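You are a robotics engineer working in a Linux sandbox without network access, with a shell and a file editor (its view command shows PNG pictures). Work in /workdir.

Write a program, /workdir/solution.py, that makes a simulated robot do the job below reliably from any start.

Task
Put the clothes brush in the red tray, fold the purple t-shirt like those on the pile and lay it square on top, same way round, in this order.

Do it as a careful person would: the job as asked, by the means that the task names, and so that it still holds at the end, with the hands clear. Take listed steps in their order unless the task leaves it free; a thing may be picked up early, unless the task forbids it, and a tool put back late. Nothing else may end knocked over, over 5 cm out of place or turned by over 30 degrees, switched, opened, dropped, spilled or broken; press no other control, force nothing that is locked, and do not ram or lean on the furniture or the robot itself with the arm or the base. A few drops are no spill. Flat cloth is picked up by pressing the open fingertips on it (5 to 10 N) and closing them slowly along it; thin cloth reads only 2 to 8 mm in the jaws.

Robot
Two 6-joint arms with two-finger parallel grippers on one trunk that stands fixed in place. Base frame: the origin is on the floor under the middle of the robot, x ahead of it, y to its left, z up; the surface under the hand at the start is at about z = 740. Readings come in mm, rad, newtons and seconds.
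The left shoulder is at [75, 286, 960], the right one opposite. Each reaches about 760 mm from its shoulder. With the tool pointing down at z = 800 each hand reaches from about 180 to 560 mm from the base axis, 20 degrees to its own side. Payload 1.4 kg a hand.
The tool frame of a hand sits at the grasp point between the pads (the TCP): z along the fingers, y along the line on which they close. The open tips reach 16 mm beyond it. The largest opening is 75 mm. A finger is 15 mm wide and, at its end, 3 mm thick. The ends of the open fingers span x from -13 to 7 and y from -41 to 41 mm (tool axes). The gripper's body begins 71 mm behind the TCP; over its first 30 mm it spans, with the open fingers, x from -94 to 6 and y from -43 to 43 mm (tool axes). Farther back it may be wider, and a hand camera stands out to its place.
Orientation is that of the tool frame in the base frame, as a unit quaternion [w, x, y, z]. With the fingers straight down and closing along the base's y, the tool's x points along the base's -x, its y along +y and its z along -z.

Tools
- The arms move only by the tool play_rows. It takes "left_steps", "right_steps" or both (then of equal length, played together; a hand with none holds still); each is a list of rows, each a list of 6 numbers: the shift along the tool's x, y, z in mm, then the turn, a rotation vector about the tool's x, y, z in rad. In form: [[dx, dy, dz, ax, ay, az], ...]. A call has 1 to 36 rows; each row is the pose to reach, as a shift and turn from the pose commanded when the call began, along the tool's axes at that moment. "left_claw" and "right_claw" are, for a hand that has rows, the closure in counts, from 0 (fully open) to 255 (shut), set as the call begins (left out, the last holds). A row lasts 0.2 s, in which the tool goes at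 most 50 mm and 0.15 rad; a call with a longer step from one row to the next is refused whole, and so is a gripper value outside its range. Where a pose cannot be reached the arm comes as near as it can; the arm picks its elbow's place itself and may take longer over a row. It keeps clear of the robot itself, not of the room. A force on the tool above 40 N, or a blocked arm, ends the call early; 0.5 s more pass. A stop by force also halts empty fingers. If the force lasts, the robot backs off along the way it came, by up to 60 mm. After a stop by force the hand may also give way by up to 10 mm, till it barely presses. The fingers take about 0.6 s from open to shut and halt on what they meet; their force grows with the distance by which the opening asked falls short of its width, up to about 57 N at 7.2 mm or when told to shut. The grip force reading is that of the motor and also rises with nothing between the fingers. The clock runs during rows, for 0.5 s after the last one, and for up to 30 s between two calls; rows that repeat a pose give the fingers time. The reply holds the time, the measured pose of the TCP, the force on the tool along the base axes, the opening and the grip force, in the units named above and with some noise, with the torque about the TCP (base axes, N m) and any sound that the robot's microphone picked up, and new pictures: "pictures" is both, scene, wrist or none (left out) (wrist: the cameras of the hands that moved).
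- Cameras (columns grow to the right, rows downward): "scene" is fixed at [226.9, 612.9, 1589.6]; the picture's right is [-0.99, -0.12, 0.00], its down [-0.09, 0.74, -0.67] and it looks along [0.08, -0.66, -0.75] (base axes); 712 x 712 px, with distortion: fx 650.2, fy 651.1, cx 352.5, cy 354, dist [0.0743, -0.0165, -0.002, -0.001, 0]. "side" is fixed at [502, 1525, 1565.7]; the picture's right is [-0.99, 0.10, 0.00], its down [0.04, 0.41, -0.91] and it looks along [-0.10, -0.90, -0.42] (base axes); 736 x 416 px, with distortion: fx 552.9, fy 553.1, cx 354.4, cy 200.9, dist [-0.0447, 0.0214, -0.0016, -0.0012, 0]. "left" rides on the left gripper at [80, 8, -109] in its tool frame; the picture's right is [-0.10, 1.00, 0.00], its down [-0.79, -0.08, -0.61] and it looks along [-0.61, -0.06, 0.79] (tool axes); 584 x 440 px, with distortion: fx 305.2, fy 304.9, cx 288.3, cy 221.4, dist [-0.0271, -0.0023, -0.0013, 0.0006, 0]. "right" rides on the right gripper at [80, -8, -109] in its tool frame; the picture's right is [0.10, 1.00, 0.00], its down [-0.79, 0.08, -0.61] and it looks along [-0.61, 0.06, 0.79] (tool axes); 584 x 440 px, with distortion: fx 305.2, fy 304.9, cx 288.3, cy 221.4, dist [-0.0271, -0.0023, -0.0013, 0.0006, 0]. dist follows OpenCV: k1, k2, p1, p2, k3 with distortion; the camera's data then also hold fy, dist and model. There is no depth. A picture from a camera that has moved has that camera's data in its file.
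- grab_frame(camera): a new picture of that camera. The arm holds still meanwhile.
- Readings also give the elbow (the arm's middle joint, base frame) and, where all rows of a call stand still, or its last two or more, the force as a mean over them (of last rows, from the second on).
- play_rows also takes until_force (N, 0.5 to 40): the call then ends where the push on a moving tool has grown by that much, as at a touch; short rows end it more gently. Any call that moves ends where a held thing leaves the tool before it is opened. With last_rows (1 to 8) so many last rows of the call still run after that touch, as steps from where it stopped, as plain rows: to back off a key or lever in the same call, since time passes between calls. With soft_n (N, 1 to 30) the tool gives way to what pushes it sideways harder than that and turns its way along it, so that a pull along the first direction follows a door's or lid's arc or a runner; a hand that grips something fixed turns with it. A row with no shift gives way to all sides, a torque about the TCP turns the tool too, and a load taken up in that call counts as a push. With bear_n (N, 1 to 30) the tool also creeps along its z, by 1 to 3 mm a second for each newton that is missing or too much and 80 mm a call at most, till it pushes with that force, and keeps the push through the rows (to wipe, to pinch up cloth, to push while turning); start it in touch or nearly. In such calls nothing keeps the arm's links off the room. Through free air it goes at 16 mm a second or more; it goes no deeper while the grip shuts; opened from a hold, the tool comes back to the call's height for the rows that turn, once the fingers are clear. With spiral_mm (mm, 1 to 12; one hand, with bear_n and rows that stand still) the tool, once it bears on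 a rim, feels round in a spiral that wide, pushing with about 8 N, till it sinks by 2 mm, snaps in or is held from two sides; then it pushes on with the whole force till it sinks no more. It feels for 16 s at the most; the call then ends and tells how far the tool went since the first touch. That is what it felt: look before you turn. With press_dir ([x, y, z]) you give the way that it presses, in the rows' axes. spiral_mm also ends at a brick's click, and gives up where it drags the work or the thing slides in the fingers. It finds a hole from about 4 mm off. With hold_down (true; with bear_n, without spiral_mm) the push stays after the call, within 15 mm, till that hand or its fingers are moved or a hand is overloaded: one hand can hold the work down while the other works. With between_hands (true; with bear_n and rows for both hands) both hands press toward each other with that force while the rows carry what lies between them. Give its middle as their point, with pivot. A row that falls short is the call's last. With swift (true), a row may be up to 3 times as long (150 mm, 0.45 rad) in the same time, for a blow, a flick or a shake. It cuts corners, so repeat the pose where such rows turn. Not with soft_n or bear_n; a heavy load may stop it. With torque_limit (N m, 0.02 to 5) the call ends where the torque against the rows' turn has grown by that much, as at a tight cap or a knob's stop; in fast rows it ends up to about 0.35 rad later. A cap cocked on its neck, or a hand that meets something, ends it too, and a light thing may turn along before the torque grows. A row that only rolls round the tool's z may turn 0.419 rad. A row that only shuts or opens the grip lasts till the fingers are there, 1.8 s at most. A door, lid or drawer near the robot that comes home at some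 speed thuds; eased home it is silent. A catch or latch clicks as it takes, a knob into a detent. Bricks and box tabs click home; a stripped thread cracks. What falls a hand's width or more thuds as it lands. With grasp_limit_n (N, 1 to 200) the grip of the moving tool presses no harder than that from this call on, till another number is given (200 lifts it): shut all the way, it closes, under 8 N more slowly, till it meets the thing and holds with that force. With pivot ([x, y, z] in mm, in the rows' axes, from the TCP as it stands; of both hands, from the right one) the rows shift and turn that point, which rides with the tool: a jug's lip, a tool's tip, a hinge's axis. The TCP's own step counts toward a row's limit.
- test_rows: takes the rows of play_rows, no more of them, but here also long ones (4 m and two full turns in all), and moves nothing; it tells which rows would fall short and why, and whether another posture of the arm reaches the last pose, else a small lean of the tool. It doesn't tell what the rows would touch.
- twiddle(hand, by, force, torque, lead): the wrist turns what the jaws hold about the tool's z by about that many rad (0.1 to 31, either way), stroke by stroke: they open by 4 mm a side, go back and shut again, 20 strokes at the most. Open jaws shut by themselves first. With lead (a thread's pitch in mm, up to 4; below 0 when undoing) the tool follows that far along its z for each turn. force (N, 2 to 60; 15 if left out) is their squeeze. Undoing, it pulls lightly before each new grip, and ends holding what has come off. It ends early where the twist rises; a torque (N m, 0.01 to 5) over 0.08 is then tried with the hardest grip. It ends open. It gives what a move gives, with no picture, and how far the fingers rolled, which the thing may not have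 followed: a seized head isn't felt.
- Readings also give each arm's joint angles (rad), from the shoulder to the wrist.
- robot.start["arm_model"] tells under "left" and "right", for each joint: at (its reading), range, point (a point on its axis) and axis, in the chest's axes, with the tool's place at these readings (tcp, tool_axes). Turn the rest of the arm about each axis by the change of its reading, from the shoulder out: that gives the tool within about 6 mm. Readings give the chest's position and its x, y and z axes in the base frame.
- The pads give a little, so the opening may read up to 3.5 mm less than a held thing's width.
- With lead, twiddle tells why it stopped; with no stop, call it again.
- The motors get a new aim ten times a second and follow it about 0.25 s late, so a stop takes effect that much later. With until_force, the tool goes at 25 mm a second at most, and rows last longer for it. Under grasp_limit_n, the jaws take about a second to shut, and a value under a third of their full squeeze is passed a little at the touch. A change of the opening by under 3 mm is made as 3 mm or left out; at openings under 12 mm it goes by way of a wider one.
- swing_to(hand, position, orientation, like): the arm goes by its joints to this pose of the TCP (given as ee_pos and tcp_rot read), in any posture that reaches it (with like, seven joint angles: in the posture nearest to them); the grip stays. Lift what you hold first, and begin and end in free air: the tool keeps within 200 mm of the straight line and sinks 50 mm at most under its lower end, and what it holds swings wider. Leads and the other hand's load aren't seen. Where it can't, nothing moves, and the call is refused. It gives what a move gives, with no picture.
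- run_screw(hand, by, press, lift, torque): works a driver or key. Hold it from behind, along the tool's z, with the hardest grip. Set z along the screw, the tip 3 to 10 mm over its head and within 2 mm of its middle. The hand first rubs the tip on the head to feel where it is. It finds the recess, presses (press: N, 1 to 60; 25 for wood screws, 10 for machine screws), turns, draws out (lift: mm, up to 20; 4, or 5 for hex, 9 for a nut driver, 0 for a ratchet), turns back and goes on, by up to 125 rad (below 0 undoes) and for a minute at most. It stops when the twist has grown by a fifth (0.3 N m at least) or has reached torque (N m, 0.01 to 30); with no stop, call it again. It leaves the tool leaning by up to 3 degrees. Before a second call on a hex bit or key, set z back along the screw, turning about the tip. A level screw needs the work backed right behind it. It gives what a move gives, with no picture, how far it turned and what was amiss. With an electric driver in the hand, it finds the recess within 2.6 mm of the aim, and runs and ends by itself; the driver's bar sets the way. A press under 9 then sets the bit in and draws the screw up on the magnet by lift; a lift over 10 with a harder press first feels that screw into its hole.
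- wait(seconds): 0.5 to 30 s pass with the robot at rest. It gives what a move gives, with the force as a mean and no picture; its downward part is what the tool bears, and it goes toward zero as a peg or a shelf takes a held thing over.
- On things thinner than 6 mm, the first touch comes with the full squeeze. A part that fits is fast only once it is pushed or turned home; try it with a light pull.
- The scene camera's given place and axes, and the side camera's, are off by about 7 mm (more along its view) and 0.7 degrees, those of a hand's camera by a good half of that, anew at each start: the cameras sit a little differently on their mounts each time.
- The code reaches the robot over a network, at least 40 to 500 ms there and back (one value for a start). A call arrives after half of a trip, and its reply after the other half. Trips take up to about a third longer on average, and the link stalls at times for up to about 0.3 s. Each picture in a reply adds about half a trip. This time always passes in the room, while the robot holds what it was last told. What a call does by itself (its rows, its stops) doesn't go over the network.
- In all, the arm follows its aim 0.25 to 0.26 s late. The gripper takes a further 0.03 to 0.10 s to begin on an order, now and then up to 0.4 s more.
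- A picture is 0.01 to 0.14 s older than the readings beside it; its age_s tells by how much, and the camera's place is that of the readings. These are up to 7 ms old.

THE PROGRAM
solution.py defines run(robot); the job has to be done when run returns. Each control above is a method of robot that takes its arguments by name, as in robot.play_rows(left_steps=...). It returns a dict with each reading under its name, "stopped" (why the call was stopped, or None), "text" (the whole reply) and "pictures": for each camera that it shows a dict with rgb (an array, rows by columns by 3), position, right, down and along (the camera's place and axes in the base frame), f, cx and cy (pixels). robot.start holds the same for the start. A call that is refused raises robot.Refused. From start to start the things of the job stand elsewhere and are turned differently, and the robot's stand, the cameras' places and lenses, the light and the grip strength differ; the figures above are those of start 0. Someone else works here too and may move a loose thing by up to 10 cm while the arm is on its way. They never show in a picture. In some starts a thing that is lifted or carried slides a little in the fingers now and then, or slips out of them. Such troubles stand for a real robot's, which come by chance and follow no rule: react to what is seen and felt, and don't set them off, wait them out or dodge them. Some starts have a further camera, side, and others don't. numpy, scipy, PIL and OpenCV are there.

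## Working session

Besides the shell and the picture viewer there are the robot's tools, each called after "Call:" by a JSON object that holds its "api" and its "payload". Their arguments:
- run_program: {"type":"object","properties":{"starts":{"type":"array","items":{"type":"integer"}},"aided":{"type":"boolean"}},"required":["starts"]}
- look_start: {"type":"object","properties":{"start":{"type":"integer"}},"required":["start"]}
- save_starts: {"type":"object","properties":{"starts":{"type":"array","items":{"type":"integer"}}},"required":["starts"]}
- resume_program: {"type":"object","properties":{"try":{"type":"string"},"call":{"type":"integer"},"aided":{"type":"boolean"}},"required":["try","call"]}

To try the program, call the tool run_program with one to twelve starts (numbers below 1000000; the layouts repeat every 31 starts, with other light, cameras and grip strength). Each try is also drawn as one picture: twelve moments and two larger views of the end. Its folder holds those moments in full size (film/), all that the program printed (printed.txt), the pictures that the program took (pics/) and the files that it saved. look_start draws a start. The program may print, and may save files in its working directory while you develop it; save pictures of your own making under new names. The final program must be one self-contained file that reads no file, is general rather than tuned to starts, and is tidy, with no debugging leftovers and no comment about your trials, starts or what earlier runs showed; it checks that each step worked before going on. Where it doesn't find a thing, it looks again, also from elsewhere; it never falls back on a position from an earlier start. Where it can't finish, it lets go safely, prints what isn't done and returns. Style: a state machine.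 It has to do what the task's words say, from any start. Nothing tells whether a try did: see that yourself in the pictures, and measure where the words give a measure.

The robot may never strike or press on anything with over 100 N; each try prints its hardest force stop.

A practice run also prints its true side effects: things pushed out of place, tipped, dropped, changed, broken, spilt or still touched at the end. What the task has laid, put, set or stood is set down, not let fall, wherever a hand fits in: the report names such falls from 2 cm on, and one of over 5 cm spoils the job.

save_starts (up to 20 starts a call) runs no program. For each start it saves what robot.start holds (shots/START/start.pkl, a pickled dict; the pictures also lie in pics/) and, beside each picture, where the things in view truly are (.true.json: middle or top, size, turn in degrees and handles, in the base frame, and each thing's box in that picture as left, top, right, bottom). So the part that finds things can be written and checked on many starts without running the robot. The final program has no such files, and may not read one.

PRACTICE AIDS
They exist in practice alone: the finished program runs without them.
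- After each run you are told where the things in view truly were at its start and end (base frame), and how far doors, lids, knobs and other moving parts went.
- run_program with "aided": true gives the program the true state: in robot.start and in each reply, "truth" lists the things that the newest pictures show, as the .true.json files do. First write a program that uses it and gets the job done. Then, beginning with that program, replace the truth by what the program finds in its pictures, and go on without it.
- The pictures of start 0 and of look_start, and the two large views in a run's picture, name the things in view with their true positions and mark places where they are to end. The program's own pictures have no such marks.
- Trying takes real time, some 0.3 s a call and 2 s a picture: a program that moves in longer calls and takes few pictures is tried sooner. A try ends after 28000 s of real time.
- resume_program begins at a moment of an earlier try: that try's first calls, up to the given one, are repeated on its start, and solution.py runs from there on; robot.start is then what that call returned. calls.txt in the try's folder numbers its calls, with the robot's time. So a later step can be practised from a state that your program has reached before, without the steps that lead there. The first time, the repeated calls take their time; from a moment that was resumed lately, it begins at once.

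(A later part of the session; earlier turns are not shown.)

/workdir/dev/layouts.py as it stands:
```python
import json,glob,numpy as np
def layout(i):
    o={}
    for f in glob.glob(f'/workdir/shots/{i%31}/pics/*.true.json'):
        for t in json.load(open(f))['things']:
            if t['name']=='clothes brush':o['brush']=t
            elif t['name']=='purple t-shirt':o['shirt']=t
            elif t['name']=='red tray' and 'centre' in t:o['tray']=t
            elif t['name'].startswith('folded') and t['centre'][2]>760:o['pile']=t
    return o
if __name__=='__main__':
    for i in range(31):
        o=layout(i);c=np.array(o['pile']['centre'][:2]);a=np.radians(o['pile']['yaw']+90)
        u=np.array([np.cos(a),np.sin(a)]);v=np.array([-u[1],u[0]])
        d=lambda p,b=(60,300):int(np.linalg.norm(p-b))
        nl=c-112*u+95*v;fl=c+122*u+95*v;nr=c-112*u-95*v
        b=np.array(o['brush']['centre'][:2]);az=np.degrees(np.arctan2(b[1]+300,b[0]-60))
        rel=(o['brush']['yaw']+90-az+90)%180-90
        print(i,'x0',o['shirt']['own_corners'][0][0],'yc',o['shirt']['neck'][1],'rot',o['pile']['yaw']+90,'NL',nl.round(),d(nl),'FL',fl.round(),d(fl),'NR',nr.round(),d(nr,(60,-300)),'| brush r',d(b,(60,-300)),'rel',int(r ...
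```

```bash
cd /workdir; cat src/5_cloth*; cat src/6_job*; cat dev/build.sh; cat dev/hook.py; cat dev/exp022.py
```

```text
# ---------------------------------------------------------------- plans for the shirt and the pile

HEM_PINCH, SHOULDER_PINCH = (26.0, 85.0), (442.0, 95.0)
CREASE_ROLL = 3.0
NEAREST_HEM = 184.0
STRIP_MIDDLE = 20.0
FLAP, FLAP_DRAG = 180.0, 20.0
MIDDLE_FOLD, MIDDLE_INSET, MIDDLE_DEPTH, MIDDLE_SPREAD = 252.0, 30.0, 28.0, 4.0
GATHERED = 37.0
LAY_INSET, LAY_DRAG, LAY_PITCH, LAY_RISE = 17.0, 20.0, 20.0, 15.0
LAY_LEAN = {"left": 36.0, "right": 20.0}


def far_pose(hand, point, height, least_lean=0):
    """The hand at the shirt's shoulder, leaning outward no more than its reach needs."""
    for lean in range(least_lean, 80, 2):
        pose = tips_at(point, height, facing(azimuth(hand, point), lean))
        if leeway(hand, pose) > 5:
            return pose
    raise Trouble("the shirt's shoulder is out of reach")


def near_pose(hand, point, height):
    """The hand at the hem, leaning away from the robot and, when high, from the other arm."""
    roll = -SIDE[hand] * np.clip(0.3 * (height - CLOTH), 0, 20)
    return tips_at(point, height, turn("x", roll) @ facing(SIDE[hand] * 17, -14))


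def side_fold(shirt, side, middle, first):
    """The poses to pinch one side's crease, and the ways to lift it and to lay it down.

    Lifted by its crease, the side hangs down; moving outward again lays it under the body.
    The shirt ends with its middle line at y = middle. The first crease is made farther in,
    since the second fold rolls it outward.
    """
    far, near = HANDS[::side]
    pinch, lift, lay = {}, {}, {}
    for hand, (u, v) in ((far, SHOULDER_PINCH), (near, HEM_PINCH)):
        v += -CREASE_ROLL if first else CREASE_ROLL
        start = at(shirt, u, side * v)
        start[0] = max(start[0], NEAREST_HEM + 24)
        end = np.array([start[0], middle + side * (v - 8)])
        top = end - (0, side * (FLAP + FLAP_DRAG))
        marks = [(start - (0, side * 5), 25), (0.55 * start + 0.45 * top, 95), (top, 188),
                 (end - (0, side * (80 + FLAP_DRAG)), 72), (end - (0, side * (10 + FLAP_DRAG)), 11), (end, 2)]
        if hand == far:
            pinch[hand] = far_pose(hand, start, CLOTH)
            poses = [far_pose(hand, point, CLOTH + height, 36) for point, height in marks]
        else:
            pinch[hand] = near_pose(hand, start, CLOTH)
            poses = [near_pose(hand, point, CLOTH + height) for point, height in marks]
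        lift[hand], lay[hand] = [pinch[hand]] + poses[:3], poses[3:]
    return pinch, lift, lay


def across(spot, u, half_span, height, pitch=0.0):
    """Both hands side by side on a line across a spot, closing along it."""
    return {hand: tips_at(at(spot, u, SIDE[hand] * half_span), height,
                          turn("z", spot[2]) @ turn("y", -pitch) @ facing(-SIDE[hand] * 90, LAY_LEAN[hand]))
            for hand in HANDS}


def through(*stations):
    """A way through stations that each give a pose for every hand."""
    return {hand: [station[hand] for station in stations] for hand in stations[0]}


def lay_stations(pile, half_span):
    """From hanging over the pile's far edge to lying with the fold on its near edge."""
    hanging = MIDDLE_FOLD - GATHERED
    end = -PILE_LENGTH / 2 + LAY_INSET
    top = end + hanging + LAY_DRAG
    return [across(pile, u, half_span, PILE_TOP + height, pitch) for u, height, pitch in (
        (top, hanging + LAY_RISE, 45), (top - 35, hanging - 10, 42), (end + 50, 65, 25), (end, 20, LAY_PITCH))]


def course(start, end):
    """Spots on the arc along which the pile slides sideways from start to end."""
    swing = end[2] - start[2]
    steps = [turn("z", swing * share) @ np.r_[end[:2] - start[:2], swing] / 8
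             for share in (np.arange(8) + 0.5) / 8 - 0.5]
    return start + np.cumsum([np.zeros(3)] + steps, axis=0)


def slip_of(start, end):
    """The angle between the pile's sideways direction and the way that it has to go."""
    return nearest_axis(bearing(end - start) - (start[2] + end[2]) / 2 - 90, 0)


def steerable(start, end):
    return abs(slip_of(start, end)) < 22 and abs(end[2] - start[2]) < np.degrees(apart(start, end) / 300)


def laying_leeway(pile):
    stations = lay_stations(pile, STRIP_WIDTH / 2 - MIDDLE_INSET)
    return min(leeway(hand, pose) for station in (stations[0], stations[-1]) for hand, pose in station.items())


def laying_spot(pile, strip):
    """The spot right of the strip, of those the pile can be slid to, that both hands reach best."""
    def merit(spot):
        return (min(laying_leeway(spot), 14) - 0.12 * abs(spot[2] - pile[2]) - 0.01 * slip_of(pile, spot) ** 2
                - 0.5 * max(0, 358 - spot[0]))

    beside = min(at(strip, u, -(STRIP_WIDTH + PILE_WIDTH) / 2 - 28)[1] for u in (50, 320))
    spots = [np.array([x, beside - 2 * abs(heading), heading])
             for x in range(330, 450, 8) for heading in range(-18, 25, 3)]
    return max([pile] + [spot for spot in spots if steerable(pile, spot)], key=merit)


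def push_stroke(start, end, leans):
    """The right hand's poses that slide the pile with the flat of its open fingers, lean by lean."""
    side = -np.sign(local(start, end)[1])
    ahead = -side * PILE_WIDTH / 2 * np.tan(np.radians(np.clip(slip_of(start, end), -20, 20)))
    for lean in leans:
        def pose(spot, gap):
            point = at(spot, ahead, side * (PILE_WIDTH / 2 + 7 + gap + 31 * np.tan(np.radians(max(lean, 0)))))
            return tips_at(point, TABLE + 3, facing(spot[2] + side * 90, lean))

        stroke = [pose(start, 30)] + [pose(spot, 0) for spot in course(start, end)] + [pose(end, 30)]
        if min(leeway("right", stroke[k], (0, 65)) for k in (0, -1)) > 3:
            return stroke
    raise Trouble("the pile's flank is out of reach")


# ---------------------------------------------------------------- the job

HUES = {"brush": WOOD, "tray": RED, "shirt": PURPLE, "pile": PURPLE}
BRUSH_IN_TRAY, SHIRT_ON_PILE = "brush in the tray", "shirt folded and laid square on the pile"
PILE_IN_PLACE = "pile back in its place"
MOST_TROUBLES, MOST_VISITS = 4, 12
THINNEST = 1.5


class Job:
    """Each state is a method that returns the next state.

    After a trouble the hands let go and the job goes on from the state in self.resume.
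    """

    def __init__(self, robot):
        self.robot = robot
        self.arms = Arms(robot)
        self.correction = np.zeros(6)
        self.view = None
        self.shape = {"brush": BRUSH, "tray": TRAY, "shirt": SHIRT, "pile": PILE}
        self.spot = {}
        self.home = self.destination = None
        self.folded_side, self.strip_width = 0, STRIP_WIDTH
        self.resume = self.calibrate
        self.done = {BRUSH_IN_TRAY: False, SHIRT_ON_PILE: False, PILE_IN_PLACE: True}

    # ------------------------------------------------------------ looking

    def glance(self):
        return View(self.robot.grab_frame(camera="scene")["pictures"]["scene"], self.correction)

    def hand_view(self, hand):
        picture = self.robot.grab_frame(camera=hand)["pictures"][hand]
        return View(picture, np.r_[self.arms.offset[hand], 0, 0, 0])

    def other_views(self):
        """Views from each hand's camera held over its half of the table, then from the side camera."""
        for hand in HANDS[::-1]:
            for heading in (-15, 15):
                base = np.r_[ARM_BASE[hand], heading]
                self.arms.travel({hand: [(np.r_[at(base, 300), 1040], facing(heading, 15))]}, hold=2)
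                yield self.hand_view(hand)
            self.arms.park()
        if "side" in self.robot.start["pictures"]:
            yield View(self.robot.grab_frame(camera="side")["pictures"]["side"], np.zeros(6))

    def locate(self, view, name, need):
        spot = view.find(self.shape[name], HUES[name], need, self.spot.get(name))
        if spot is not None:
            self.spot[name] = spot
        return spot is not None

    def look(self, *names):
        self.arms.park()
        self.view = self.glance()
        for name in names:
            if not self.locate(self.view, name, 0.5):
                if not any(self.locate(view, name, 0.6) for view in self.other_views()):
                    raise Trouble(f"the {name} is not to be seen")
                self.arms.park()

    def has_moved(self, view, name):
        return view.shows_shift(self.view, self.shape[name], HUES[name], self.spot[name])

    def check_unmoved(self, *names):
        view = self.glance()
        for name in names:
            if self.has_moved(view, name):
                raise Trouble(f"the {name} has been moved")

    def touch(self, hand, point):
        """Rest the shut fingertips on the shirt; gives what the camera and the arm make of their place."""
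        arms = self.arms
        pose = showing_pose(hand, point, self.view.eye)
        arms.travel({hand: [moved(pose, 70 * UP), moved(pose, 20 * UP)]})
        arms.move({hand: [pose, pressed(hand, pose, 14)]}, step=12)
        view, reached = self.glance(), arms.pose(hand)
        arms.move({hand: [pose, moved(pose, 75 * UP)]}, step=30)
        height = pose[0][2] - reached[0][2]
        pixel = view.find_fingertips(moved(reached, height * UP))
        return height, (hand, view.picture, pixel, tip_of(reached))

    def calibrate(self):
        """Bring the scene camera and the arms' readings into agreement, and see how each hand truly tilts."""
        self.look("shirt")
        arms, touches, heights, sights = self.arms, [], {hand: [] for hand in HANDS}, {}
        for hand in HANDS:
            arms.travel({**{other: [arms.parking[other]] for other in HANDS},
                         hand: [hem_viewpoint(hand, self.spot["shirt"])]}, hold=1, claw=SHUT)
            sights[hand] = self.hand_view(hand), arms.pose(hand)
            arms.shift([hand], turn("z", azimuth(hand, arms.goal[hand][0])) @ (-70, 0, 0))
            for u, v in ((140, 90), (340, 110), (240, 20), (150, -30)):
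                height, touch = self.touch(hand, at(self.spot["shirt"], u, SIDE[hand] * v))
                heights[hand].append(height)
                touches += [touch] if touch[2] is not None else []
                if sum(touch[0] == hand for touch in touches) == 2:
                    break
        if len(touches) < 2:
            raise Trouble("the camera does not show the fingertips")
        self.correction, offsets = reconcile(touches)
        self.locate(View(self.view.picture, self.correction), "shirt", 0.5)
        for hand, (view, pose) in sights.items():
            arms.correct(hand, np.r_[offsets[hand], np.clip(np.mean(heights[hand]), -10, 10)])
            rotation = view.turn_about(pose[0], self.spot["shirt"])
            if rotation is not None:
                arms.wrist_error[hand] = np.linalg.solve(wrist_axes(hand, pose), rotation)
        return self.find_brush

    # ------------------------------------------------------------ the brush

    def centred_on_brush(self, hand, pose):
        """The grasp, moved across the brush to where the hand's own camera sees it."""
        brush = self.spot["brush"]
        seen = self.hand_view(hand).find(BRUSH, WOOD, 0.5, brush)
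        if seen is None:
            return pose
        if apart(seen, brush) > 45:
            raise Trouble("the brush has been moved")
        seen[2] = nearest_axis(seen[2], brush[2])
        aside = local(brush, pose[0])[1] - local(seen, pose[0])[1]
        return moved(pose, turn("z", seen[2]) @ (0, aside, 0))

    def take_brush(self, hand, pose):
        """Grasp the brush; gives the height of the grasp."""
        arms = self.arms
        arms.travel({hand: [drawn_back(hand, pose), moved(pose, 50 * UP)]}, claw=OPEN)
        arms.allow_for_lag([hand], (1, 1, 0.5))
        self.check_unmoved("brush")
        pose = self.centred_on_brush(hand, pose)
        arms.move({hand: [moved(pose, 40 * UP), pose]}, step=14)
        if arms.miss(hand)[2] < -11:
            raise Trouble("a finger came down on the brush")
        arms.settle(hand, pose[1][:, 1], 4)
        arms.grip([hand], SHUT, grasp_limit_n=200)
        self.check_brush_held(hand)
        return arms.pose(hand)[0][2]

    def check_brush_held(self, hand):
        if not 30 < self.arms.opening(hand) < 52:
            raise Trouble("the brush is not in the hand")

    def set_brush_down(self, hand, pose):
        arms = self.arms
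        self.check_brush_held(hand)
        arms.allow_for_lag([hand], (1, 1, 0))
        arms.lag[hand][2] = 0
        arms.move({hand: [moved(pose, -4 * UP)]}, step=12)
        arms.grip([hand], claw_for(62))
        arms.shift([hand], 130 * UP, step=30)

    def find_brush(self):
        self.resume = self.find_brush
        self.look("brush", "tray", "pile", "shirt")
        brush, tray = self.spot["brush"], self.spot["tray"]
        self.done[BRUSH_IN_TRAY] = np.all(abs(local(tray, [at(brush, -45), at(brush, 45)])) < (82, 38))
        if self.done[BRUSH_IN_TRAY]:
            return self.find_flat_shirt
        if upright_grasp(brush):
            return self.brush_to_tray
        return self.pass_brush if leaning_grasp(brush, self.spot["pile"]) else self.turn_brush

    def turn_brush(self):
        """Pull a brush that lies crosswise and too far out round toward the robot."""
        arms = self.arms
        stroke = hook_stroke(self.spot["brush"], self.spot["pile"])
        if stroke is None:
            raise Trouble("the brush is out of reach")
        start, end = stroke
        arms.travel({"right": [drawn_back("right", start), moved(start, 45 * UP)]}, claw=SHUT)
        arms.allow_for_lag(["right"], (1, 1, 0.5))
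        self.check_unmoved("brush")
        arms.move({"right": [start]}, step=15)
        arms.move({"right": [end]}, step=10)
        arms.move({"right": [moved(between(end, start, 0.15), 40 * UP), drawn_back("right", end)]}, step=25)
        return self.find_brush

    def pass_brush(self):
        """The right hand brings the brush to where the left one reaches it."""
        arms, pile = self.arms, self.spot["pile"]
        pose, lean = leaning_grasp(self.spot["brush"], pile)
        end = relay_pose(self.spot["shirt"], lean)
        height = self.take_brush("right", pose)
        path = [around("right", pose, end, share) for share in np.linspace(0, 1, 12)]
        low = all(hand_clear(moved(p, 35 * UP), pile) and not over_pile(pile, p[0], 75) for p in path)
        lift = (35 if low else 62) * UP
        arms.shift(["right"], lift, step=15)
        arms.allow_for_lag(["right"], (0, 0, 1))
        arms.move({"right": [moved(end, lift)]}, step=30, arc=True)
        self.set_brush_down("right", (np.r_[end[0][:2], height + CLOTH - TABLE], end[1]))
        return self.find_brush

    def brush_to_tray(self):
        arms = self.arms
        height = self.take_brush("left", upright_grasp(self.spot["brush"]))
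        arms.shift(["left"], 42 * UP, step=15)
        for _ in range(3):
            tray = self.spot["tray"]
            end = np.r_[tray[:2], height + TRAY_FLOOR - CLOTH], facing(nearest_axis(tray[2], azimuth("left", tray)))
< truncated lines 327-353 >
...tep=12)
            arms.grip(hands, claw_for(opening))
        raise Trouble("the cloth was not pinched up")

    def check_cloth_held(self):
        if min(self.arms.opening(hand) for hand in HANDS) < THINNEST:
            raise Trouble("the shirt has slipped from a hand")

    def find_flat_shirt(self):
        self.resume = self.find_flat_shirt
        self.look("shirt")
        return self.draw_shirt if self.spot["shirt"][0] > NEAREST_HEM + 22 else self.fold_side

    def draw_shirt(self):
        """Pull a shirt whose shoulders lie too far out toward the robot by its hem."""
        arms, shirt = self.arms, self.spot["shirt"]
        points = {hand: at(shirt, HEM_PINCH[0], SIDE[hand] * 130) for hand in HANDS}
        poses = {hand: near_pose(hand, points[hand], CLOTH) for hand in HANDS}
        self.pinch(poses, {hand: moved(poses[hand], (40, 0, 130)) for hand in HANDS}, 46, 18)
        pull = np.array([NEAREST_HEM + 4 - shirt[0], 0, 0])
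        arms.move({hand: [moved(poses[hand], 10 * UP), moved(poses[hand], pull + 5 * UP)] for hand in HANDS}, step=15)
        self.check_cloth_held()
        arms.grip(HANDS, claw_for(46))
        arms.shift(HANDS, (30, 0, 130), step=30)
        return self.find_flat_shirt

    def fold_side(self):
        """Fold one side under, shifting the shirt so that the strip ends between the arms."""
        arms, shirt = self.arms, self.spot["shirt"]
        lies = at(shirt, NECK / 2)[1]
        side = -self.folded_side or (1 if lies < STRIP_MIDDLE + 15 else -1)
        wanted = STRIP_MIDDLE + (0 if self.folded_side else side * (FLAP_DRAG + 8))
        middle = side * max(side * wanted, side * lies + FLAP_DRAG + 8)
        pinch, lift, lay = side_fold(shirt, side, middle, not self.folded_side)
        far, near = HANDS[::side]
        aside = {far: (np.array([480.0, side * 320, 900]), facing(0, 25)),
                 near: (np.array([290.0, -side * 120, 890]), facing(0))}
        self.pinch(pinch, aside, 46, 18)
        arms.move(lift, step=35, hold=1)
        self.check_cloth_held()
        arms.move(lay, step=25)
        self.check_cloth_held()
        arms.grip(HANDS, claw_for(46))
        arms.travel({hand: [moved(arms.goal[hand], (10, -side * 20, 60) if hand == near else 65 * UP), aside[hand]]
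                     for hand in HANDS})
        self.spot["shirt"] = np.array([shirt[0], wanted, 0])
        self.shape["shirt"] = STRIP if self.folded_side else ONE_SIDE_FOLDED[side]
        self.folded_side = side
        return self.find_strip if self.shape["shirt"] is STRIP else self.find_flat_shirt

    def find_strip(self):
        self.resume = self.find_strip
        self.look("shirt", "pile")
        self.spot["shirt"], self.strip_width = self.view.measure_strip(self.spot["shirt"])
        pile = self.spot["pile"]
        if laying_leeway(pile) > (8 if self.home is None else 2):
            return self.fold_onto_pile
        self.destination = laying_spot(pile, self.spot["shirt"])
        if apart(pile, self.destination) > 20:
            return self.fetch_pile
        if laying_leeway(pile) < -4:
            raise Trouble("the pile cannot be brought in reach of both hands")
        return self.fold_onto_pile

    def push_pile(self, end, leans):
        arms = self.arms
        behind, *stroke, clear = push_stroke(self.spot["pile"], end, leans)
        arms.travel({"right": [drawn_back("right", moved(behind, 30 * UP)), moved(behind, 65 * UP)]}, claw=OPEN)
        arms.allow_for_lag(["right"], (1, 1, 0))
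        self.check_unmoved("pile")
        arms.move({"right": [behind]}, step=20)
        if arms.miss("right")[2] < -18:
            raise Trouble("the fingers came down on the pile")
        if self.home is None:
            self.home = self.spot["pile"]
        self.done[PILE_IN_PLACE] = False
        arms.move({"right": stroke}, step=18)
        arms.settle("right", turn("z", end[2])[:, 1], 5)
        arms.move({"right": [clear, moved(clear, 65 * UP), drawn_back("right", moved(clear, 45 * UP))]}, step=40)
        self.spot["pile"] = end

    def fetch_pile(self):
        """Only the right hand reaches the pile's place: slide the pile to where both do."""
        self.push_pile(self.destination, (0, 8, 16, 22))
        return self.find_strip

    def fold_onto_pile(self):
        """Lift the strip by its middle, so that it hangs double, and lay it on the pile collar up."""
        arms, pile, strip = self.arms, self.spot["pile"], self.spot["shirt"]
        middle = np.r_[at(strip, MIDDLE_FOLD), strip[2]]
        poses = across(middle, 0, self.strip_width / 2 - MIDDLE_INSET, CLOTH + 4)
        self.pinch(poses, across(middle, 10, 150, CLOTH + 140), 75, MIDDLE_DEPTH, ("shirt", "pile"))
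        half_span = self.strip_width / 2 - MIDDLE_INSET + MIDDLE_SPREAD
        over, touching, low, laid = lay_stations(pile, half_span)
        hanging = MIDDLE_FOLD - GATHERED + LAY_RISE
        arms.move(through(poses, across(middle, 0, half_span, CLOTH + 30),
                          across(middle, 10, half_span, CLOTH + 0.6 * hanging, 22),
                          across(middle, 25, half_span, PILE_TOP + hanging + 10, 42)), step=35)
        self.check_cloth_held()
        arms.allow_for_lag(HANDS, (0, 0, 1))
        arms.move(through(over), step=30, hold=1)
        arms.allow_for_lag(HANDS, (0.7, 0.7, 0.8))
        arms.shift(HANDS, 0, hold=2)
        self.check_cloth_held()
        for hand in HANDS:
            arms.lag[hand] *= 0.3
        arms.move(through(touching, low), step=22)
        arms.allow_for_lag(HANDS)
        arms.move(through(laid), step=20)
        self.check_cloth_held()
        self.shape["pile"], self.resume = STACK, self.check_stack
        arms.grip(HANDS, claw_for(31))
        axes = turn("z", pile[2])
        arms.move({hand: [moved(laid[hand], axes @ (-8, 0, 32)), moved(laid[hand], axes @ (15, SIDE[hand] * 10, 95))]
                   for hand in HANDS}, step=25)
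        arms.travel({"left": [(np.array([300.0, 100, 930]), facing(-50, 15))],
                     "right": [(np.array([320.0, -380, 930]), facing(20, 10))]})
        return self.check_stack

    def check_stack(self):
        """See that no cloth sticks out from the pile, and that the pile stands where it stood."""
        self.resume = self.check_stack
        self.look("pile")
        pile = self.spot["pile"]
        self.done[SHIRT_ON_PILE] = self.shape["pile"] is STACK and self.view.overhang(STACK, pile) < 25
        if self.home is None:
            return None
        self.done[PILE_IN_PLACE] = apart(pile, self.home) < 40 and abs(pile[2] - self.home[2]) < 20
        return self.return_pile if abs(local(pile, self.home)[1]) > 25 else None

    def return_pile(self):
        pile = self.spot["pile"]
        ahead, aside = local(pile, self.home)
        straight = np.r_[at(pile, np.clip(ahead, -0.3 * abs(aside), 0.3 * abs(aside)), aside), pile[2]]
        self.push_pile(self.home if abs(slip_of(pile, self.home)) < 35 else straight, (-15, -8, 0, 8, 16))
        return self.check_stack

    # ------------------------------------------------------------ running

    def set_down(self):
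        """Lower whatever the hands hold until it rests."""
        arms, way = self.arms, {}
        for hand in HANDS:
            if arms.claw[hand] == SHUT and arms.opening(hand) > THINNEST:
                pose = arms.pose(hand)
                on_pile = "pile" in self.spot and over_pile(self.spot["pile"], pose[0], 10)
                way[hand] = [moved(pose, min(0, (PILE_TOP if on_pile else TABLE) + 14 - tip_of(pose)[2]) * UP)]
        if way:
            arms.move(way, step=20)

    def open_hands(self):
        for hand in HANDS:
            if self.arms.claw[hand] == SHUT:
                self.arms.grip([hand], claw_for(self.arms.opening(hand) + 22))

    def rise(self):
        low = {hand: self.arms.pose(hand) for hand in HANDS if self.arms.pose(hand)[0][2] < 880}
        if low:
            self.arms.move({hand: [moved(pose, 35 * UP), drawn_back(hand, moved(pose, 25 * UP))]
                            for hand, pose in low.items()}, step=30)

    def let_go(self):
        """Set down what is held, open the hands and take them clear."""
        for step in (self.set_down, self.open_hands, self.rise, self.arms.park):
            try:
                step()
            except (Trouble, self.robot.Refused) as trouble:
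                print(f"while letting go: {trouble}")

    def run(self):
        state, visits, troubles = self.calibrate, Counter(), Counter()
        while state is not None:
            try:
                visits[state] += 1
                if visits[state] > MOST_VISITS:
                    raise Trouble("this step has been tried too often")
                state = state()
            except (Trouble, self.robot.Refused) as trouble:
                print(f"{state.__name__}: {trouble}")
                self.let_go()
                troubles[self.resume] += 1
                if troubles[self.resume] <= MOST_TROUBLES:
                    state = self.resume
                elif self.home is not None and self.resume != self.check_stack:
                    state = self.check_stack
                else:
                    state = None
        undone = [step for step, done in self.done.items() if not done]
        print("Not done: " + "; ".join(undone) if undone else "Done.")


def run(robot):
    Job(robot).run()
#!/bin/bash
# build.sh [experiment]: solution.py from src, with the development hooks if an experiment is named
cd /workdir; cat src/[0-9]_*.py > solution.py
[ -n "$1" ] && cat dev/hook.py dev/$1.py >> solution.py
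python3 -m py_compile solution.py && wc -l solution.py
# development hooks: logging and truth
import sys,os,time,pickle,json,traceback
sys.path.insert(0,'/workdir/dev')
from layouts import layout
np.set_printoptions(precision=1,suppress=True,linewidth=200)
_f=open('log.txt','w',buffering=1)
def log(*a): print(*a,file=_f)
def startno(): return int(os.getcwd().split('start')[-1].split('_')[0])
def truths(i):
    o=layout(i);s=o['shirt']['neck']
    return dict(shirt=np.array([s[0]-484,s[1],0]),**{k:np.array([*o[k]['centre'][:2],o[k]['yaw']+90]) for k in ('pile','tray','brush')})
_play=Arms.play;_n=[0]
def _logged(self,way,claw=None,**k):
    t=time.time();fr=sys._getframe(1);who=[]
    while fr and len(who)<6:
        if fr.f_code.co_name not in('<genexpr>','run','_logged'):who.append(fr.f_code.co_name)
        fr=fr.f_back
    try: return _play(self,way,claw,**k)
    finally:
        r=self.reply;_n[0]+=1
        log(f'[{_n[0]}] {"<".join(who[:4])} rows={len(next(iter(way.values())))} t={r["t"]} real={time.time()-t:.0f} stop={r["stopped"]}')
        for h in way:
            p,R=self.pose(h)
            log('   ',h,'tip',tip_of((p,R)),'off',-self.miss(h),'lag',self.lag[h],'rot',np.degrees(Rotation.from_matrix(R@self.aim[h][1].T).as_rotvec()),'F',r[h+'_contact_force'],'w',self.opening(h),r[h+'_grasp_force'])
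        for l in r['text'].split('\n'):
            if not l.startswith(('t:','left_','right_','chest')) and l.strip() and 'joints allow' not in l and 'stops so far' not in l: log('    >',l)
Arms.play=_logged
THINGS={'brush':(BRUSH,WOOD),'tray':(TRAY,RED),'shirt':(SHIRT,PURPLE),'pile':(PILE,PURPLE)}
NAMES=dict(brush=BRUSH,tray=TRAY,pile=PILE,shirt=SHIRT,strip=STRIP,stack=STACK,onceL=ONE_SIDE_FOLDED[1],onceR=ONE_SIDE_FOLDED[-1])
_find=View.find
def _lfind(self,shape,hue,need,hint=None):
    self.share=0;s=_find(self,shape,hue,need,hint);log('find',[k for k,v in NAMES.items() if v is shape],s,round(self.share,2));return s
View.find=_lfind
_match=View.match
def _lmatch(self,*a):
    r=_match(self,*a);self.share=max(getattr(self,'share',0),r[1]);return r
View.match=_lmatch
def truefit(pic,T,names=('shirt','tray','brush')):
    v=View(pic,np.zeros(6));px={}
    for k in names:
        sh,hue=THINGS[k];h=sh[:,2].mean();sp=_find(v,sh,hue,.3)
        if sp is None or apart(sp,T[k])>45:continue
        o=np.concatenate(v.outlines(hue,h));o=o[gaps_to(v.silhouette(sh,sp,h),o)<7]
        px[k]=v.pixels(np.c_[o,np.full(len(o),h)])
    sc=np.r_[7,7,7,[np.radians(.5)]*3]
    def f(c):
        w=View(pic,c*sc)
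        return np.concatenate([c*4]+[gaps_to(w.silhouette(THINGS[k][0],T[k],THINGS[k][0][:,2].mean()),w.onto(p,THINGS[k][0][:,2].mean())) for k,p in px.items()])
    return least_squares(f,np.zeros(6),loss='soft_l1',f_scale=3).x*sc

def _wrap(cls,name,after=None):
    f=getattr(cls,name)
    def g(self,*a,**k):
        if cls is Job and not a:log('STATE',name,self.arms.reply['t'],'cpu %.1f'%time.process_time())
        try:r=f(self,*a,**k)
        except Trouble as e:
            if cls is Job and not a:log('TROUBLE',name,e)
            raise
        if after:after(self,a,r)
        return r
    g.__name__=name;setattr(cls,name,g)
def _truth(self,a=None,r=None):
    for t in getattr(self,'last_truth',[]):
        if 'shirt' in t['name'] and 'neck' in t:log('   truth shirt',{k:t[k] for k in ('own_corners','corners','neck','top_z')})
        elif 'centre' in t:log('   truth',t['name'],t['centre'],t['yaw']+90,t.get('tilt'))
def _glance(self):
    r=self.robot.grab_frame(camera='scene');self.last_truth=r.get('truth',[]);return View(r['pictures']['scene'],self.correction)
Job.glance=_glance
for _s in [k for k,v in vars(Job).items() if callable(v) and v.__code__.co_argcount==1 and k not in('__init__','glance','other_views','run','look','check_unmoved','set_down','open_hands','rise') and not k.startswith('check_cloth')]:_wrap(Job,_s)
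_look=Job.look
def _llook(self,*n):
    try:_look(self,*n)
    finally:_truth(self)
Job.look=_llook
_cal=Job.calibrate
def calibrate(s):
    r=_cal(s);log('calib',s.correction[:3],np.degrees(s.correction[3:]),s.arms.offset,{h:np.degrees(e) for h,e in s.arms.wrist_error.items()});return r
Job.calibrate=calibrate
_wrap(Job,'centred_on_brush',lambda s,a,r:log('centred',a[0],r[0]-a[1][0]))
_wrap(View,'overhang',lambda s,a,r:log('overhang',r))
_wrap(Job,'touch',lambda s,a,r:log('touch',a,r[0],r[1][2]))
_wrap(Job,'has_moved',lambda s,a,r:log('has_moved',a[1:],r))
_wrap(View,'measure_strip',lambda s,a,r:log('measure',r))
def closeups(job,spot):
    job.arms.travel({'right':[(np.r_[at(spot,-52),982],facing(spot[2],-5))]},hold=1,claw=OPEN)
    job.last_truth=job.robot.grab_frame(camera='right').get('truth',[]);_truth(job)
    if 'side' in job.robot.start['pictures']:job.robot.grab_frame(camera='side')
    job.arms.park()
def run(robot):
    n=startno();V=STARTS.index(n) if n in STARTS else 0
    v=VARIANTS[V%len(VARIANTS)]
    globals().update(v);log('variant',v,truths(n));j=Job(robot)
    fo=j.fold_onto_pile;cc=j.check_cloth_held;busy=[]
    def fold_onto_pile():
        busy.append(1);r=fo();busy.clear();j.arms.park();closeups(j,j.spot['pile']);return r
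    def check():
        if busy:j.glance();_truth(j)
        cc()
    j.fold_onto_pile=fold_onto_pile;j.check_cloth_held=check
    j.run();print('t',j.arms.reply['t'])
VARIANTS=[{}]
STARTS=[]
```

```bash
cd /workdir; sed -n 195,232p src/6_job.py; dev/build.sh; cp solution.py dev/clean_025.py; ls runs | tail -14; ls runs/025_start2041 runs/025_start2041/*
```

```text
    def brush_to_tray(self):
        arms = self.arms
        height = self.take_brush("left", upright_grasp(self.spot["brush"]))
        arms.shift(["left"], 42 * UP, step=15)
        for _ in range(3):
            tray = self.spot["tray"]
            end = np.r_[tray[:2], height + TRAY_FLOOR - CLOTH], facing(nearest_axis(tray[2], azimuth("left", tray)))
            arms.allow_for_lag(["left"], (0, 0, 1))
            arms.move({"left": [moved(end, 40 * UP)]}, step=30, arc=True)
            if not self.has_moved(self.glance(), "tray"):
                self.set_brush_down("left", end)
                return self.find_brush
            arms.shift(["left"], 90 * UP)
            self.look("tray")
            arms.travel({"left": [moved(end, 130 * UP)]})
        raise Trouble("the tray does not stay in one place")

    # ------------------------------------------------------------ the shirt

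    def pinch(self, poses, approach, opening, depth, watched=("shirt",)):
        """Press the open fingertips on the cloth and close them along it, harder if it is missed."""
        arms, hands = self.arms, list(poses)
        poses = {hand: arms.levelled(hand, pose, depth) for hand, pose in poses.items()}
        arms.travel({hand: [approach[hand], moved(pose, 55 * UP), moved(pose, 14 * UP)]
                     for hand, pose in poses.items()}, claw=claw_for(opening))
        self.check_unmoved(*watched)
        for extra in (0, 7, 14):
            arms.move({hand: [poses[hand], pressed(hand, poses[hand], depth + extra)] for hand in hands}, step=12)
            arms.grip(hands, SHUT, grasp_limit_n=40)
            hands = [hand for hand in hands if arms.opening(hand) < THINNEST]
            if not hands:
                return
            arms.grip(hands, claw_for(20))
            arms.move({hand: [poses[hand], moved(poses[hand], 22 * UP)] for hand in hands}, step=12)
            arms.grip(hands, claw_for(opening))
        raise Trouble("the cloth was not pinched up")

    def check_cloth_held(self):
1201 solution.py
024_start3010
024_start3011
025_start2039
025_start2040
025_start2041
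025_start2042
025_start2043
025_start2044
025_start2045
025_start2046
025_start2047
025_start2048
025_start2049
025_start2050
runs/025_start2041/calls.txt
runs/025_start2041/film.png
runs/025_start2041/log.txt
runs/025_start2041/printed.txt
runs/025_start2041/solution.py

runs/025_start2041:
calls.txt
film
film.png
log.txt
pics
printed.txt
solution.py

runs/025_start2041/film:
00_0s.png
01_14s.png
02_43s.png
03_67s.png
04_79s.png
05_105s.png
06_127s.png
07_155s.png
08_184s.png
09_201s.png
10_240s.png
11_252s.png

runs/025_start2041/pics:
000_left.json
000_left.png
000_right.json
000_right.png
000_scene.json
000_scene.png
000_side.json
000_side.png
002_scene.json
002_scene.png
005_left.json
005_left.png
010_scene.json
010_scene.png
014_scene.json
014_scene.png
018_right.json
018_right.png
022_scene.json
022_scene.png
027_scene.json
027_scene.png
031_scene.json
031_scene.png
033_scene.json
033_scene.png
034_right.json
034_right.png
045_scene.json
045_scene.png
047_scene.json
047_scene.png
048_left.json
048_left.png
054_scene.json
054_scene.png
060_scene.json
060_scene.png
061_scene.json
061_scene.png
063_scene.json
063_scene.png
073_scene.json
073_scene.png
075_scene.json
075_scene.png
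085_scene.json
085_scene.png
087_scene.json
087_scene.png
093_scene.json
093_scene.png
095_scene.json
095_scene.png
099_scene.json
099_scene.png
102_scene.json
102_scene.png
105_scene.json
105_scene.png
112_right.json
112_right.png
113_side.json
113_side.png
116_scene.json
116_scene.png
118_scene.json
118_scene.png
125_scene.json
125_scene.png
127_scene.json
127_scene.png
134_scene.json
134_scene.png
136_scene.json
136_scene.png
142_scene.json
142_scene.png
144_scene.json
144_scene.png
150_scene.json
150_scene.png
```

```bash
cd /workdir; awk '/STATE check_stack/{p=1} p' runs/025_start2041/log.txt | cut -c1-220 | head -120
```

```text
STATE check_stack 183.7 cpu 5.0
find ['stack'] [ 343.  -229.2    4.5] 0.9
   truth clothes brush [317.0, 297.0, 761.0] 181.0 0
   truth shirt {'own_corners': [[452.0, -109.0, 784.0], [446.0, -365.0, 745.0], [365.0, -210.0, 796.0], [407.0, -208.0, 796.0]], 'corners': [[247.0, -335.0, 791.0], [446.0, -365.0, 745.0], [441.0, -89.0, 784.0], [225.0, 
   truth red tray [315.0, 295.0, 754.0] 0.0 0
overhang 18.202131208462294
STATE return_pile 183.7 cpu 5.1
[72] move<travel<push_pile<return_pile rows=24 t=189.2 real=8 stop=None
    right tip [349.2 -83.6 808.5] off [-1.1  0.1 -1.3] lag [0. 0. 0.] rot [0.  0.1 0. ] F [-2.5, -2.8, 0.4] w 75.2 0.0
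has_moved ('pile',) False
[73] move<push_pile<return_pile<g rows=4 t=190.7 real=15 stop=None
    right tip [352.1 -82.  747.4] off [1.7 1.7 2.5] lag [ 1.1 -0.1  0. ] rot [ 0.4 -0.2 -0. ] F [-0.3, 0.6, 1.1] w 75.2 0.1
[74] move<push_pile<return_pile<g rows=18 t=193.7 real=71 stop=stopped in row 12 (right hand): the force on the tool passed its limit at 40 N (the readings are from after the stop); the commanded pose is now the measured
    right tip [ 356.4 -213.1  746.6] off [ 25.7 134.1   1.8] lag [ 1.1 -0.1  0. ] rot [0. 0. 0.] F [-0.4, -1.2, -0.3] w 75.2 0.1
    > stopped in row 12 (right hand): the force on the tool passed its limit at 40 N (the readings are from after the stop); the commanded pose is now the measured one
TROUBLE return_pile the move was stopped: stopped in row 12 (right hand): the force on the tool passed its limit at 40 N (the readings are from after the stop); the commanded pose is now the measured one
STATE let_go 193.7 cpu 5.2
[75] move<rise<let_go<g rows=6 t=195.4 real=28 stop=None
    right tip [ 322.  -225.1  873.4] off [-1.  -1.8 -3.2] lag [ 1.1 -0.1  0. ] rot [-0.4  0.5 -0.1] F [0.5, -1.0, -1.4] w 75.2 0.0
[76] move<travel<park<let_go rows=22 t=200.4 real=13 stop=None
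    right tip [  83.7 -571.8  906.1] off [-0.  -0.   1.8] lag [0. 0. 0.] rot [-0.1  0.5  0.3] F [0.1, -4.0, 1.4] w 75.2 0.0
STATE check_stack 201.2 cpu 5.3
find ['stack'] [ 337.9 -330.1    0.2] 0.87
   truth clothes brush [317.0, 297.0, 761.0] 181.0 0
   truth shirt {'own_corners': [[456.0, -220.0, 785.0], [429.0, -469.0, 743.0], [361.0, -311.0, 796.0], [408.0, -315.0, 789.0]], 'corners': [[229.0, -425.0, 799.0], [429.0, -469.0, 743.0], [444.0, -202.0, 778.0], [227.0,
   truth red tray [315.0, 295.0, 754.0] 0.0 0
   truth folded purple t-shirt [355.0, -323.0, 771.0] -2.0 0
   truth folded purple t-shirt [351.0, -326.0, 750.0] -4.0 0
overhang 19.31985282741517
STATE return_pile 201.2 cpu 5.4
[77] move<travel<push_pile<return_pile rows=23 t=206.5 real=8 stop=None
    right tip [ 352.7 -185.5  810.9] off [-2.7  0.1  1.1] lag [0. 0. 0.] rot [ 0.1  0.1 -0.1] F [-3.3, -2.4, 1.3] w 75.2 0.0
has_moved ('pile',) False
[78] move<push_pile<return_pile<g rows=4 t=208.0 real=11 stop=None
    right tip [ 358.3 -183.2  746.1] off [2.8 2.3 1.2] lag [ 2.7 -0.1  0. ] rot [ 0.4 -0.1 -0.1] F [-2.2, 0.4, 1.0] w 75.2 0.0
[79] move<push_pile<return_pile<g rows=10 t=210.0 real=20 stop=stopped in row 7 (right hand): the force on the tool passed its limit at 40 N (the readings are from after the stop); the commanded pose is now the measured 
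    right tip [ 362.7 -249.8  746.3] off [32.5 97.4  1.5] lag [ 2.7 -0.1  0. ] rot [0. 0. 0.] F [-0.9, 0.1, 0.2] w 75.2 0.0
    > stopped in row 7 (right hand): the force on the tool passed its limit at 40 N (the readings are from after the stop); the commanded pose is now the measured one
TROUBLE return_pile the move was stopped: stopped in row 7 (right hand): the force on the tool passed its limit at 40 N (the readings are from after the stop); the commanded pose is now the measured one
STATE let_go 210.0 cpu 5.5
[80] move<rise<let_go<g rows=6 t=211.8 real=19 stop=None
    right tip [ 330.9 -255.8  874.6] off [ 2.6  0.1 -1.7] lag [ 2.7 -0.1  0. ] rot [-0.2  0.5 -0.1] F [-0.8, -0.9, -1.1] w 75.2 0.0
[81] move<travel<park<let_go rows=22 t=216.7 real=11 stop=None
    right tip [  84.7 -570.5  905.1] off [1.  1.2 0.8] lag [0. 0. 0.] rot [0.1 0.5 0.3] F [-0.1, -0.6, -0.4] w 75.2 0.0
STATE check_stack 217.5 cpu 5.5
find ['stack'] [ 333.5 -366.2   -2.2] 0.86
   truth clothes brush [317.0, 297.0, 761.0] 181.0 0
   truth shirt {'own_corners': [[458.0, -266.0, 788.0], [419.0, -505.0, 743.0], [357.0, -348.0, 795.0], [405.0, -354.0, 788.0]], 'corners': [[419.0, -505.0, 743.0], [449.0, -246.0, 784.0], [227.0, -262.0, 804.0], [220.0,
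   truth folded purple t-shirt [350.0, -359.0, 771.0] -5.0 0
   truth folded purple t-shirt [347.0, -364.0, 750.0] -7.0 0
   truth red tray [315.0, 295.0, 754.0] 0.0 0
overhang 20.50874172197251
STATE return_pile 217.5 cpu 5.7
[82] move<travel<push_pile<return_pile rows=23 t=222.9 real=7 stop=None
    right tip [ 351.  -222.2  812.4] off [-4.   0.2  2.6] lag [0. 0. 0.] rot [ 0.   0.2 -0.1] F [-2.2, -0.5, 0.3] w 75.2 0.1
has_moved ('pile',) False
[83] move<push_pile<return_pile<g rows=4 t=224.4 real=9 stop=None
    right tip [ 358.7 -219.4  747.5] off [3.7 3.1 2.7] lag [ 4.  -0.2  0. ] rot [ 0.2 -0.3 -0. ] F [-0.9, -0.9, 1.4] w 75.2 0.1
[84] move<push_pile<return_pile<g rows=10 t=226.9 real=27 stop=stopped in row 10 (right hand): the force on the tool passed its limit at 40 N (the readings are from after the stop); the commanded pose is now the measured
    right tip [ 346.6 -312.7  745.5] off [18.7 34.7  0.6] lag [ 4.  -0.2  0. ] rot [0. 0. 0.] F [-0.9, -0.2, 0.2] w 75.2 0.1
    > stopped in row 10 (right hand): the force on the tool passed its limit at 40 N (the readings are from after the stop); the commanded pose is now the measured one
TROUBLE return_pile the move was stopped: stopped in row 10 (right hand): the force on the tool passed its limit at 40 N (the readings are from after the stop); the commanded pose is now the measured one
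STATE let_go 226.9 cpu 5.8
[85] move<rise<let_go<g rows=6 t=228.7 real=16 stop=None
    right tip [ 316.6 -311.9  874.4] off [ 4.9 -0.3 -1.1] lag [ 4.  -0.2  0. ] rot [-0.1  0.2 -0.2] F [0.6, -1.5, -0.3] w 75.2 0.1
[86] move<travel<park<let_go rows=22 t=233.6 real=10 stop=None
    right tip [  83.1 -569.2  904.9] off [-0.7  2.5  0.6] lag [0. 0. 0.] rot [0.2 0.1 0.3] F [1.1, -3.1, 0.7] w 75.2 0.1
STATE check_stack 234.4 cpu 5.8
find ['stack'] [ 328.2 -430.6   -1. ] 0.85
   truth clothes brush [317.0, 297.0, 761.0] 181.0 0
   truth shirt {'own_corners': [[450.0, -327.0, 786.0], [417.0, -566.0, 743.0], [351.0, -412.0, 795.0], [399.0, -417.0, 788.0]], 'corners': [[217.0, -522.0, 798.0], [417.0, -566.0, 743.0], [441.0, -306.0, 786.0], [219.0,
   truth folded purple t-shirt [345.0, -422.0, 771.0] -3.0 0
   truth folded purple t-shirt [342.0, -426.0, 750.0] -6.0 0
   truth red tray [315.0, 295.0, 754.0] 0.0 0
overhang 19.338538736367656
STATE return_pile 234.4 cpu 6.0
[87] move<travel<push_pile<return_pile rows=23 t=239.8 real=6 stop=None
    right tip [ 357.7 -286.3  809.2] off [-0.1  0.3 -0.6] lag [0. 0. 0.] rot [ 0.2  0.2 -0.2] F [-2.2, -1.5, 0.2] w 75.2 0.0
has_moved ('pile',) False
[88] move<push_pile<return_pile<g rows=4 t=241.4 real=9 stop=None
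    right tip [ 359.3 -285.7  746.9] off [1.5 0.9 2.1] lag [ 0.1 -0.3  0. ] rot [ 0.4 -0.1 -0.3] F [-0.1, 0.7, 0.7] w 75.2 0.0
[89] move<push_pile<return_pile<g rows=10 t=244.0 real=30 stop=None
    right tip [ 347.8 -336.9  744.9] off [8.8 9.6 0.1] lag [ 0.1 -0.3  0. ] rot [ 2.1 -1.2  0.3] F [2.9, 4.7, 1.7] w 75.2 0.1
[90] move<shift<settle<push_pile rows=1 t=244.8 real=10 stop=None
    right tip [ 347.  -347.5  745.3] off [ 8.  -1.   0.4] lag [ 0.8 -9.1  0. ] rot [ 2. -1.  0.] F [1.3, 1.1, 0.4] w 75.2 0.0
[91] move<push_pile<return_pile<g rows=6 t=246.6 real=15 stop=None
    right tip [ 301.5 -324.7  890.7] off [-0.2 -9.7 -4.1] lag [ 0.8 -9.1  0. ] rot [ 0.7  0.6 -0.1] F [0.4, -0.6, -1.6] w 75.2 0.1
STATE check_stack 246.6 cpu 6.1
[92] move<travel<park<look rows=22 t=251.5 real=6 stop=None
    right tip [  83.5 -571.8  905. ] off [-0.3 -0.1  0.7] lag [0. 0. 0.] rot [0.2 0.2 0.4] F [0.9, 0.1, -0.8] w 75.2 0.1
find ['stack'] [ 323.  -466.1    0.3] 0.86
   truth clothes brush [317.0, 297.0, 761.0] 181.0 0
   truth shirt {'own_corners': [[439.0, -359.0, 786.0], [417.0, -596.0, 742.0], [345.0, -447.0, 795.0], [393.0, -450.0, 788.0]], 'corners': [[215.0, -562.0, 797.0], [417.0, -607.0, 744.0], [429.0, -339.0, 788.0], [210.0,
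   truth folded purple t-shirt [340.0, -456.0, 771.0] -1.0 0
   truth folded purple t-shirt [337.0, -459.0, 750.0] -4.0 0
   truth red tray [315.0, 295.0, 754.0] 0.0 0
overhang 19.752657688791263
```

Call:
{"api": "run_program", "payload": {"starts": [2051,2052]}}

```text
start 2051: the program ran to its end; ended at 195 s after 102 calls; force stops 0; side effects: none; picture: runs/026_start2051/film.png
truly, at the start (base frame, mm): clothes brush middle [711.0, -270.0, 757.0], turned -105.0 degrees; red tray top [315.0, 445.0, 744.0], turned -90.0 degrees; purple t-shirt middle [444.0, 110.0, 742.0], its own corners (two of the hem, then the upper outer ends) [[184.0, 292.0, 742.0], [184.0, -72.0, 743.0], [571.0, -165.0, 743.0], [571.0, 384.0, 743.0]], the middle of its top edge [668.0, 110.0, 742.0], 100% lying open; red tray middle [315.0, 445.0, 754.0], turned -90.0 degrees; folded purple t-shirt middle [394.0, -299.0, 771.0], turned -80.0 degrees; folded purple t-shirt middle [394.0, -289.0, 750.0], turned -83.0 degrees
truly, at the end (base frame, mm): clothes brush middle [318.0, 447.0, 761.0], turned -92.0 degrees; red tray top [315.0, 445.0, 744.0], turned -90.0 degrees; purple t-shirt middle [385.0, -296.0, 794.0], its own corners (two of the hem, then the upper outer ends) [[497.0, -211.0, 798.0], [500.0, -305.0, 789.0], [449.0, -245.0, 793.0], [437.0, -327.0, 799.0]], the middle of its top edge [503.0, -284.0, 790.0], 27% lying open; red tray middle [315.0, 445.0, 754.0], turned -90.0 degrees; folded purple t-shirt middle [400.0, -294.0, 771.0], turned -85.0 degrees; folded purple t-shirt middle [400.0, -293.0, 750.0], turned -87.0 degrees
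Done.

start 2052: the program ran to its end; ended at 245 s after 102 calls; force stops 0; side effects: none; picture: runs/026_start2052/film.png
truly, at the start (base frame, mm): clothes brush middle [733.0, -392.0, 757.0], turned -43.0 degrees; red tray top [315.0, 295.0, 744.0], turned -90.0 degrees; purple t-shirt middle [444.0, -40.0, 742.0], its own corners (two of the hem, then the upper outer ends) [[184.0, 142.0, 742.0], [184.0, -222.0, 743.0], [571.0, -315.0, 743.0], [571.0, 234.0, 743.0]], the middle of its top edge [668.0, -40.0, 742.0], 100% lying open; folded purple t-shirt middle [350.0, -420.0, 771.0], turned -99.0 degrees; folded purple t-shirt middle [348.0, -424.0, 750.0], turned -102.0 degrees; red tray middle [315.0, 295.0, 754.0], turned -90.0 degrees
truly, at the end (base frame, mm): clothes brush middle [317.0, 297.0, 761.0], turned -87.0 degrees; red tray top [315.0, 295.0, 744.0], turned -90.0 degrees; purple t-shirt middle [346.0, -404.0, 796.0], its own corners (two of the hem, then the upper outer ends) [[496.0, -361.0, 794.0], [440.0, -468.0, 798.0], [398.0, -393.0, 800.0], [395.0, -445.0, 791.0]], the middle of its top edge [461.0, -413.0, 796.0], 28% lying open; folded purple t-shirt middle [361.0, -411.0, 771.0], turned -100.0 degrees; folded purple t-shirt middle [358.0, -420.0, 750.0], turned -102.0 degrees; red tray middle [315.0, 295.0, 754.0], turned -90.0 degrees
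Done.
```

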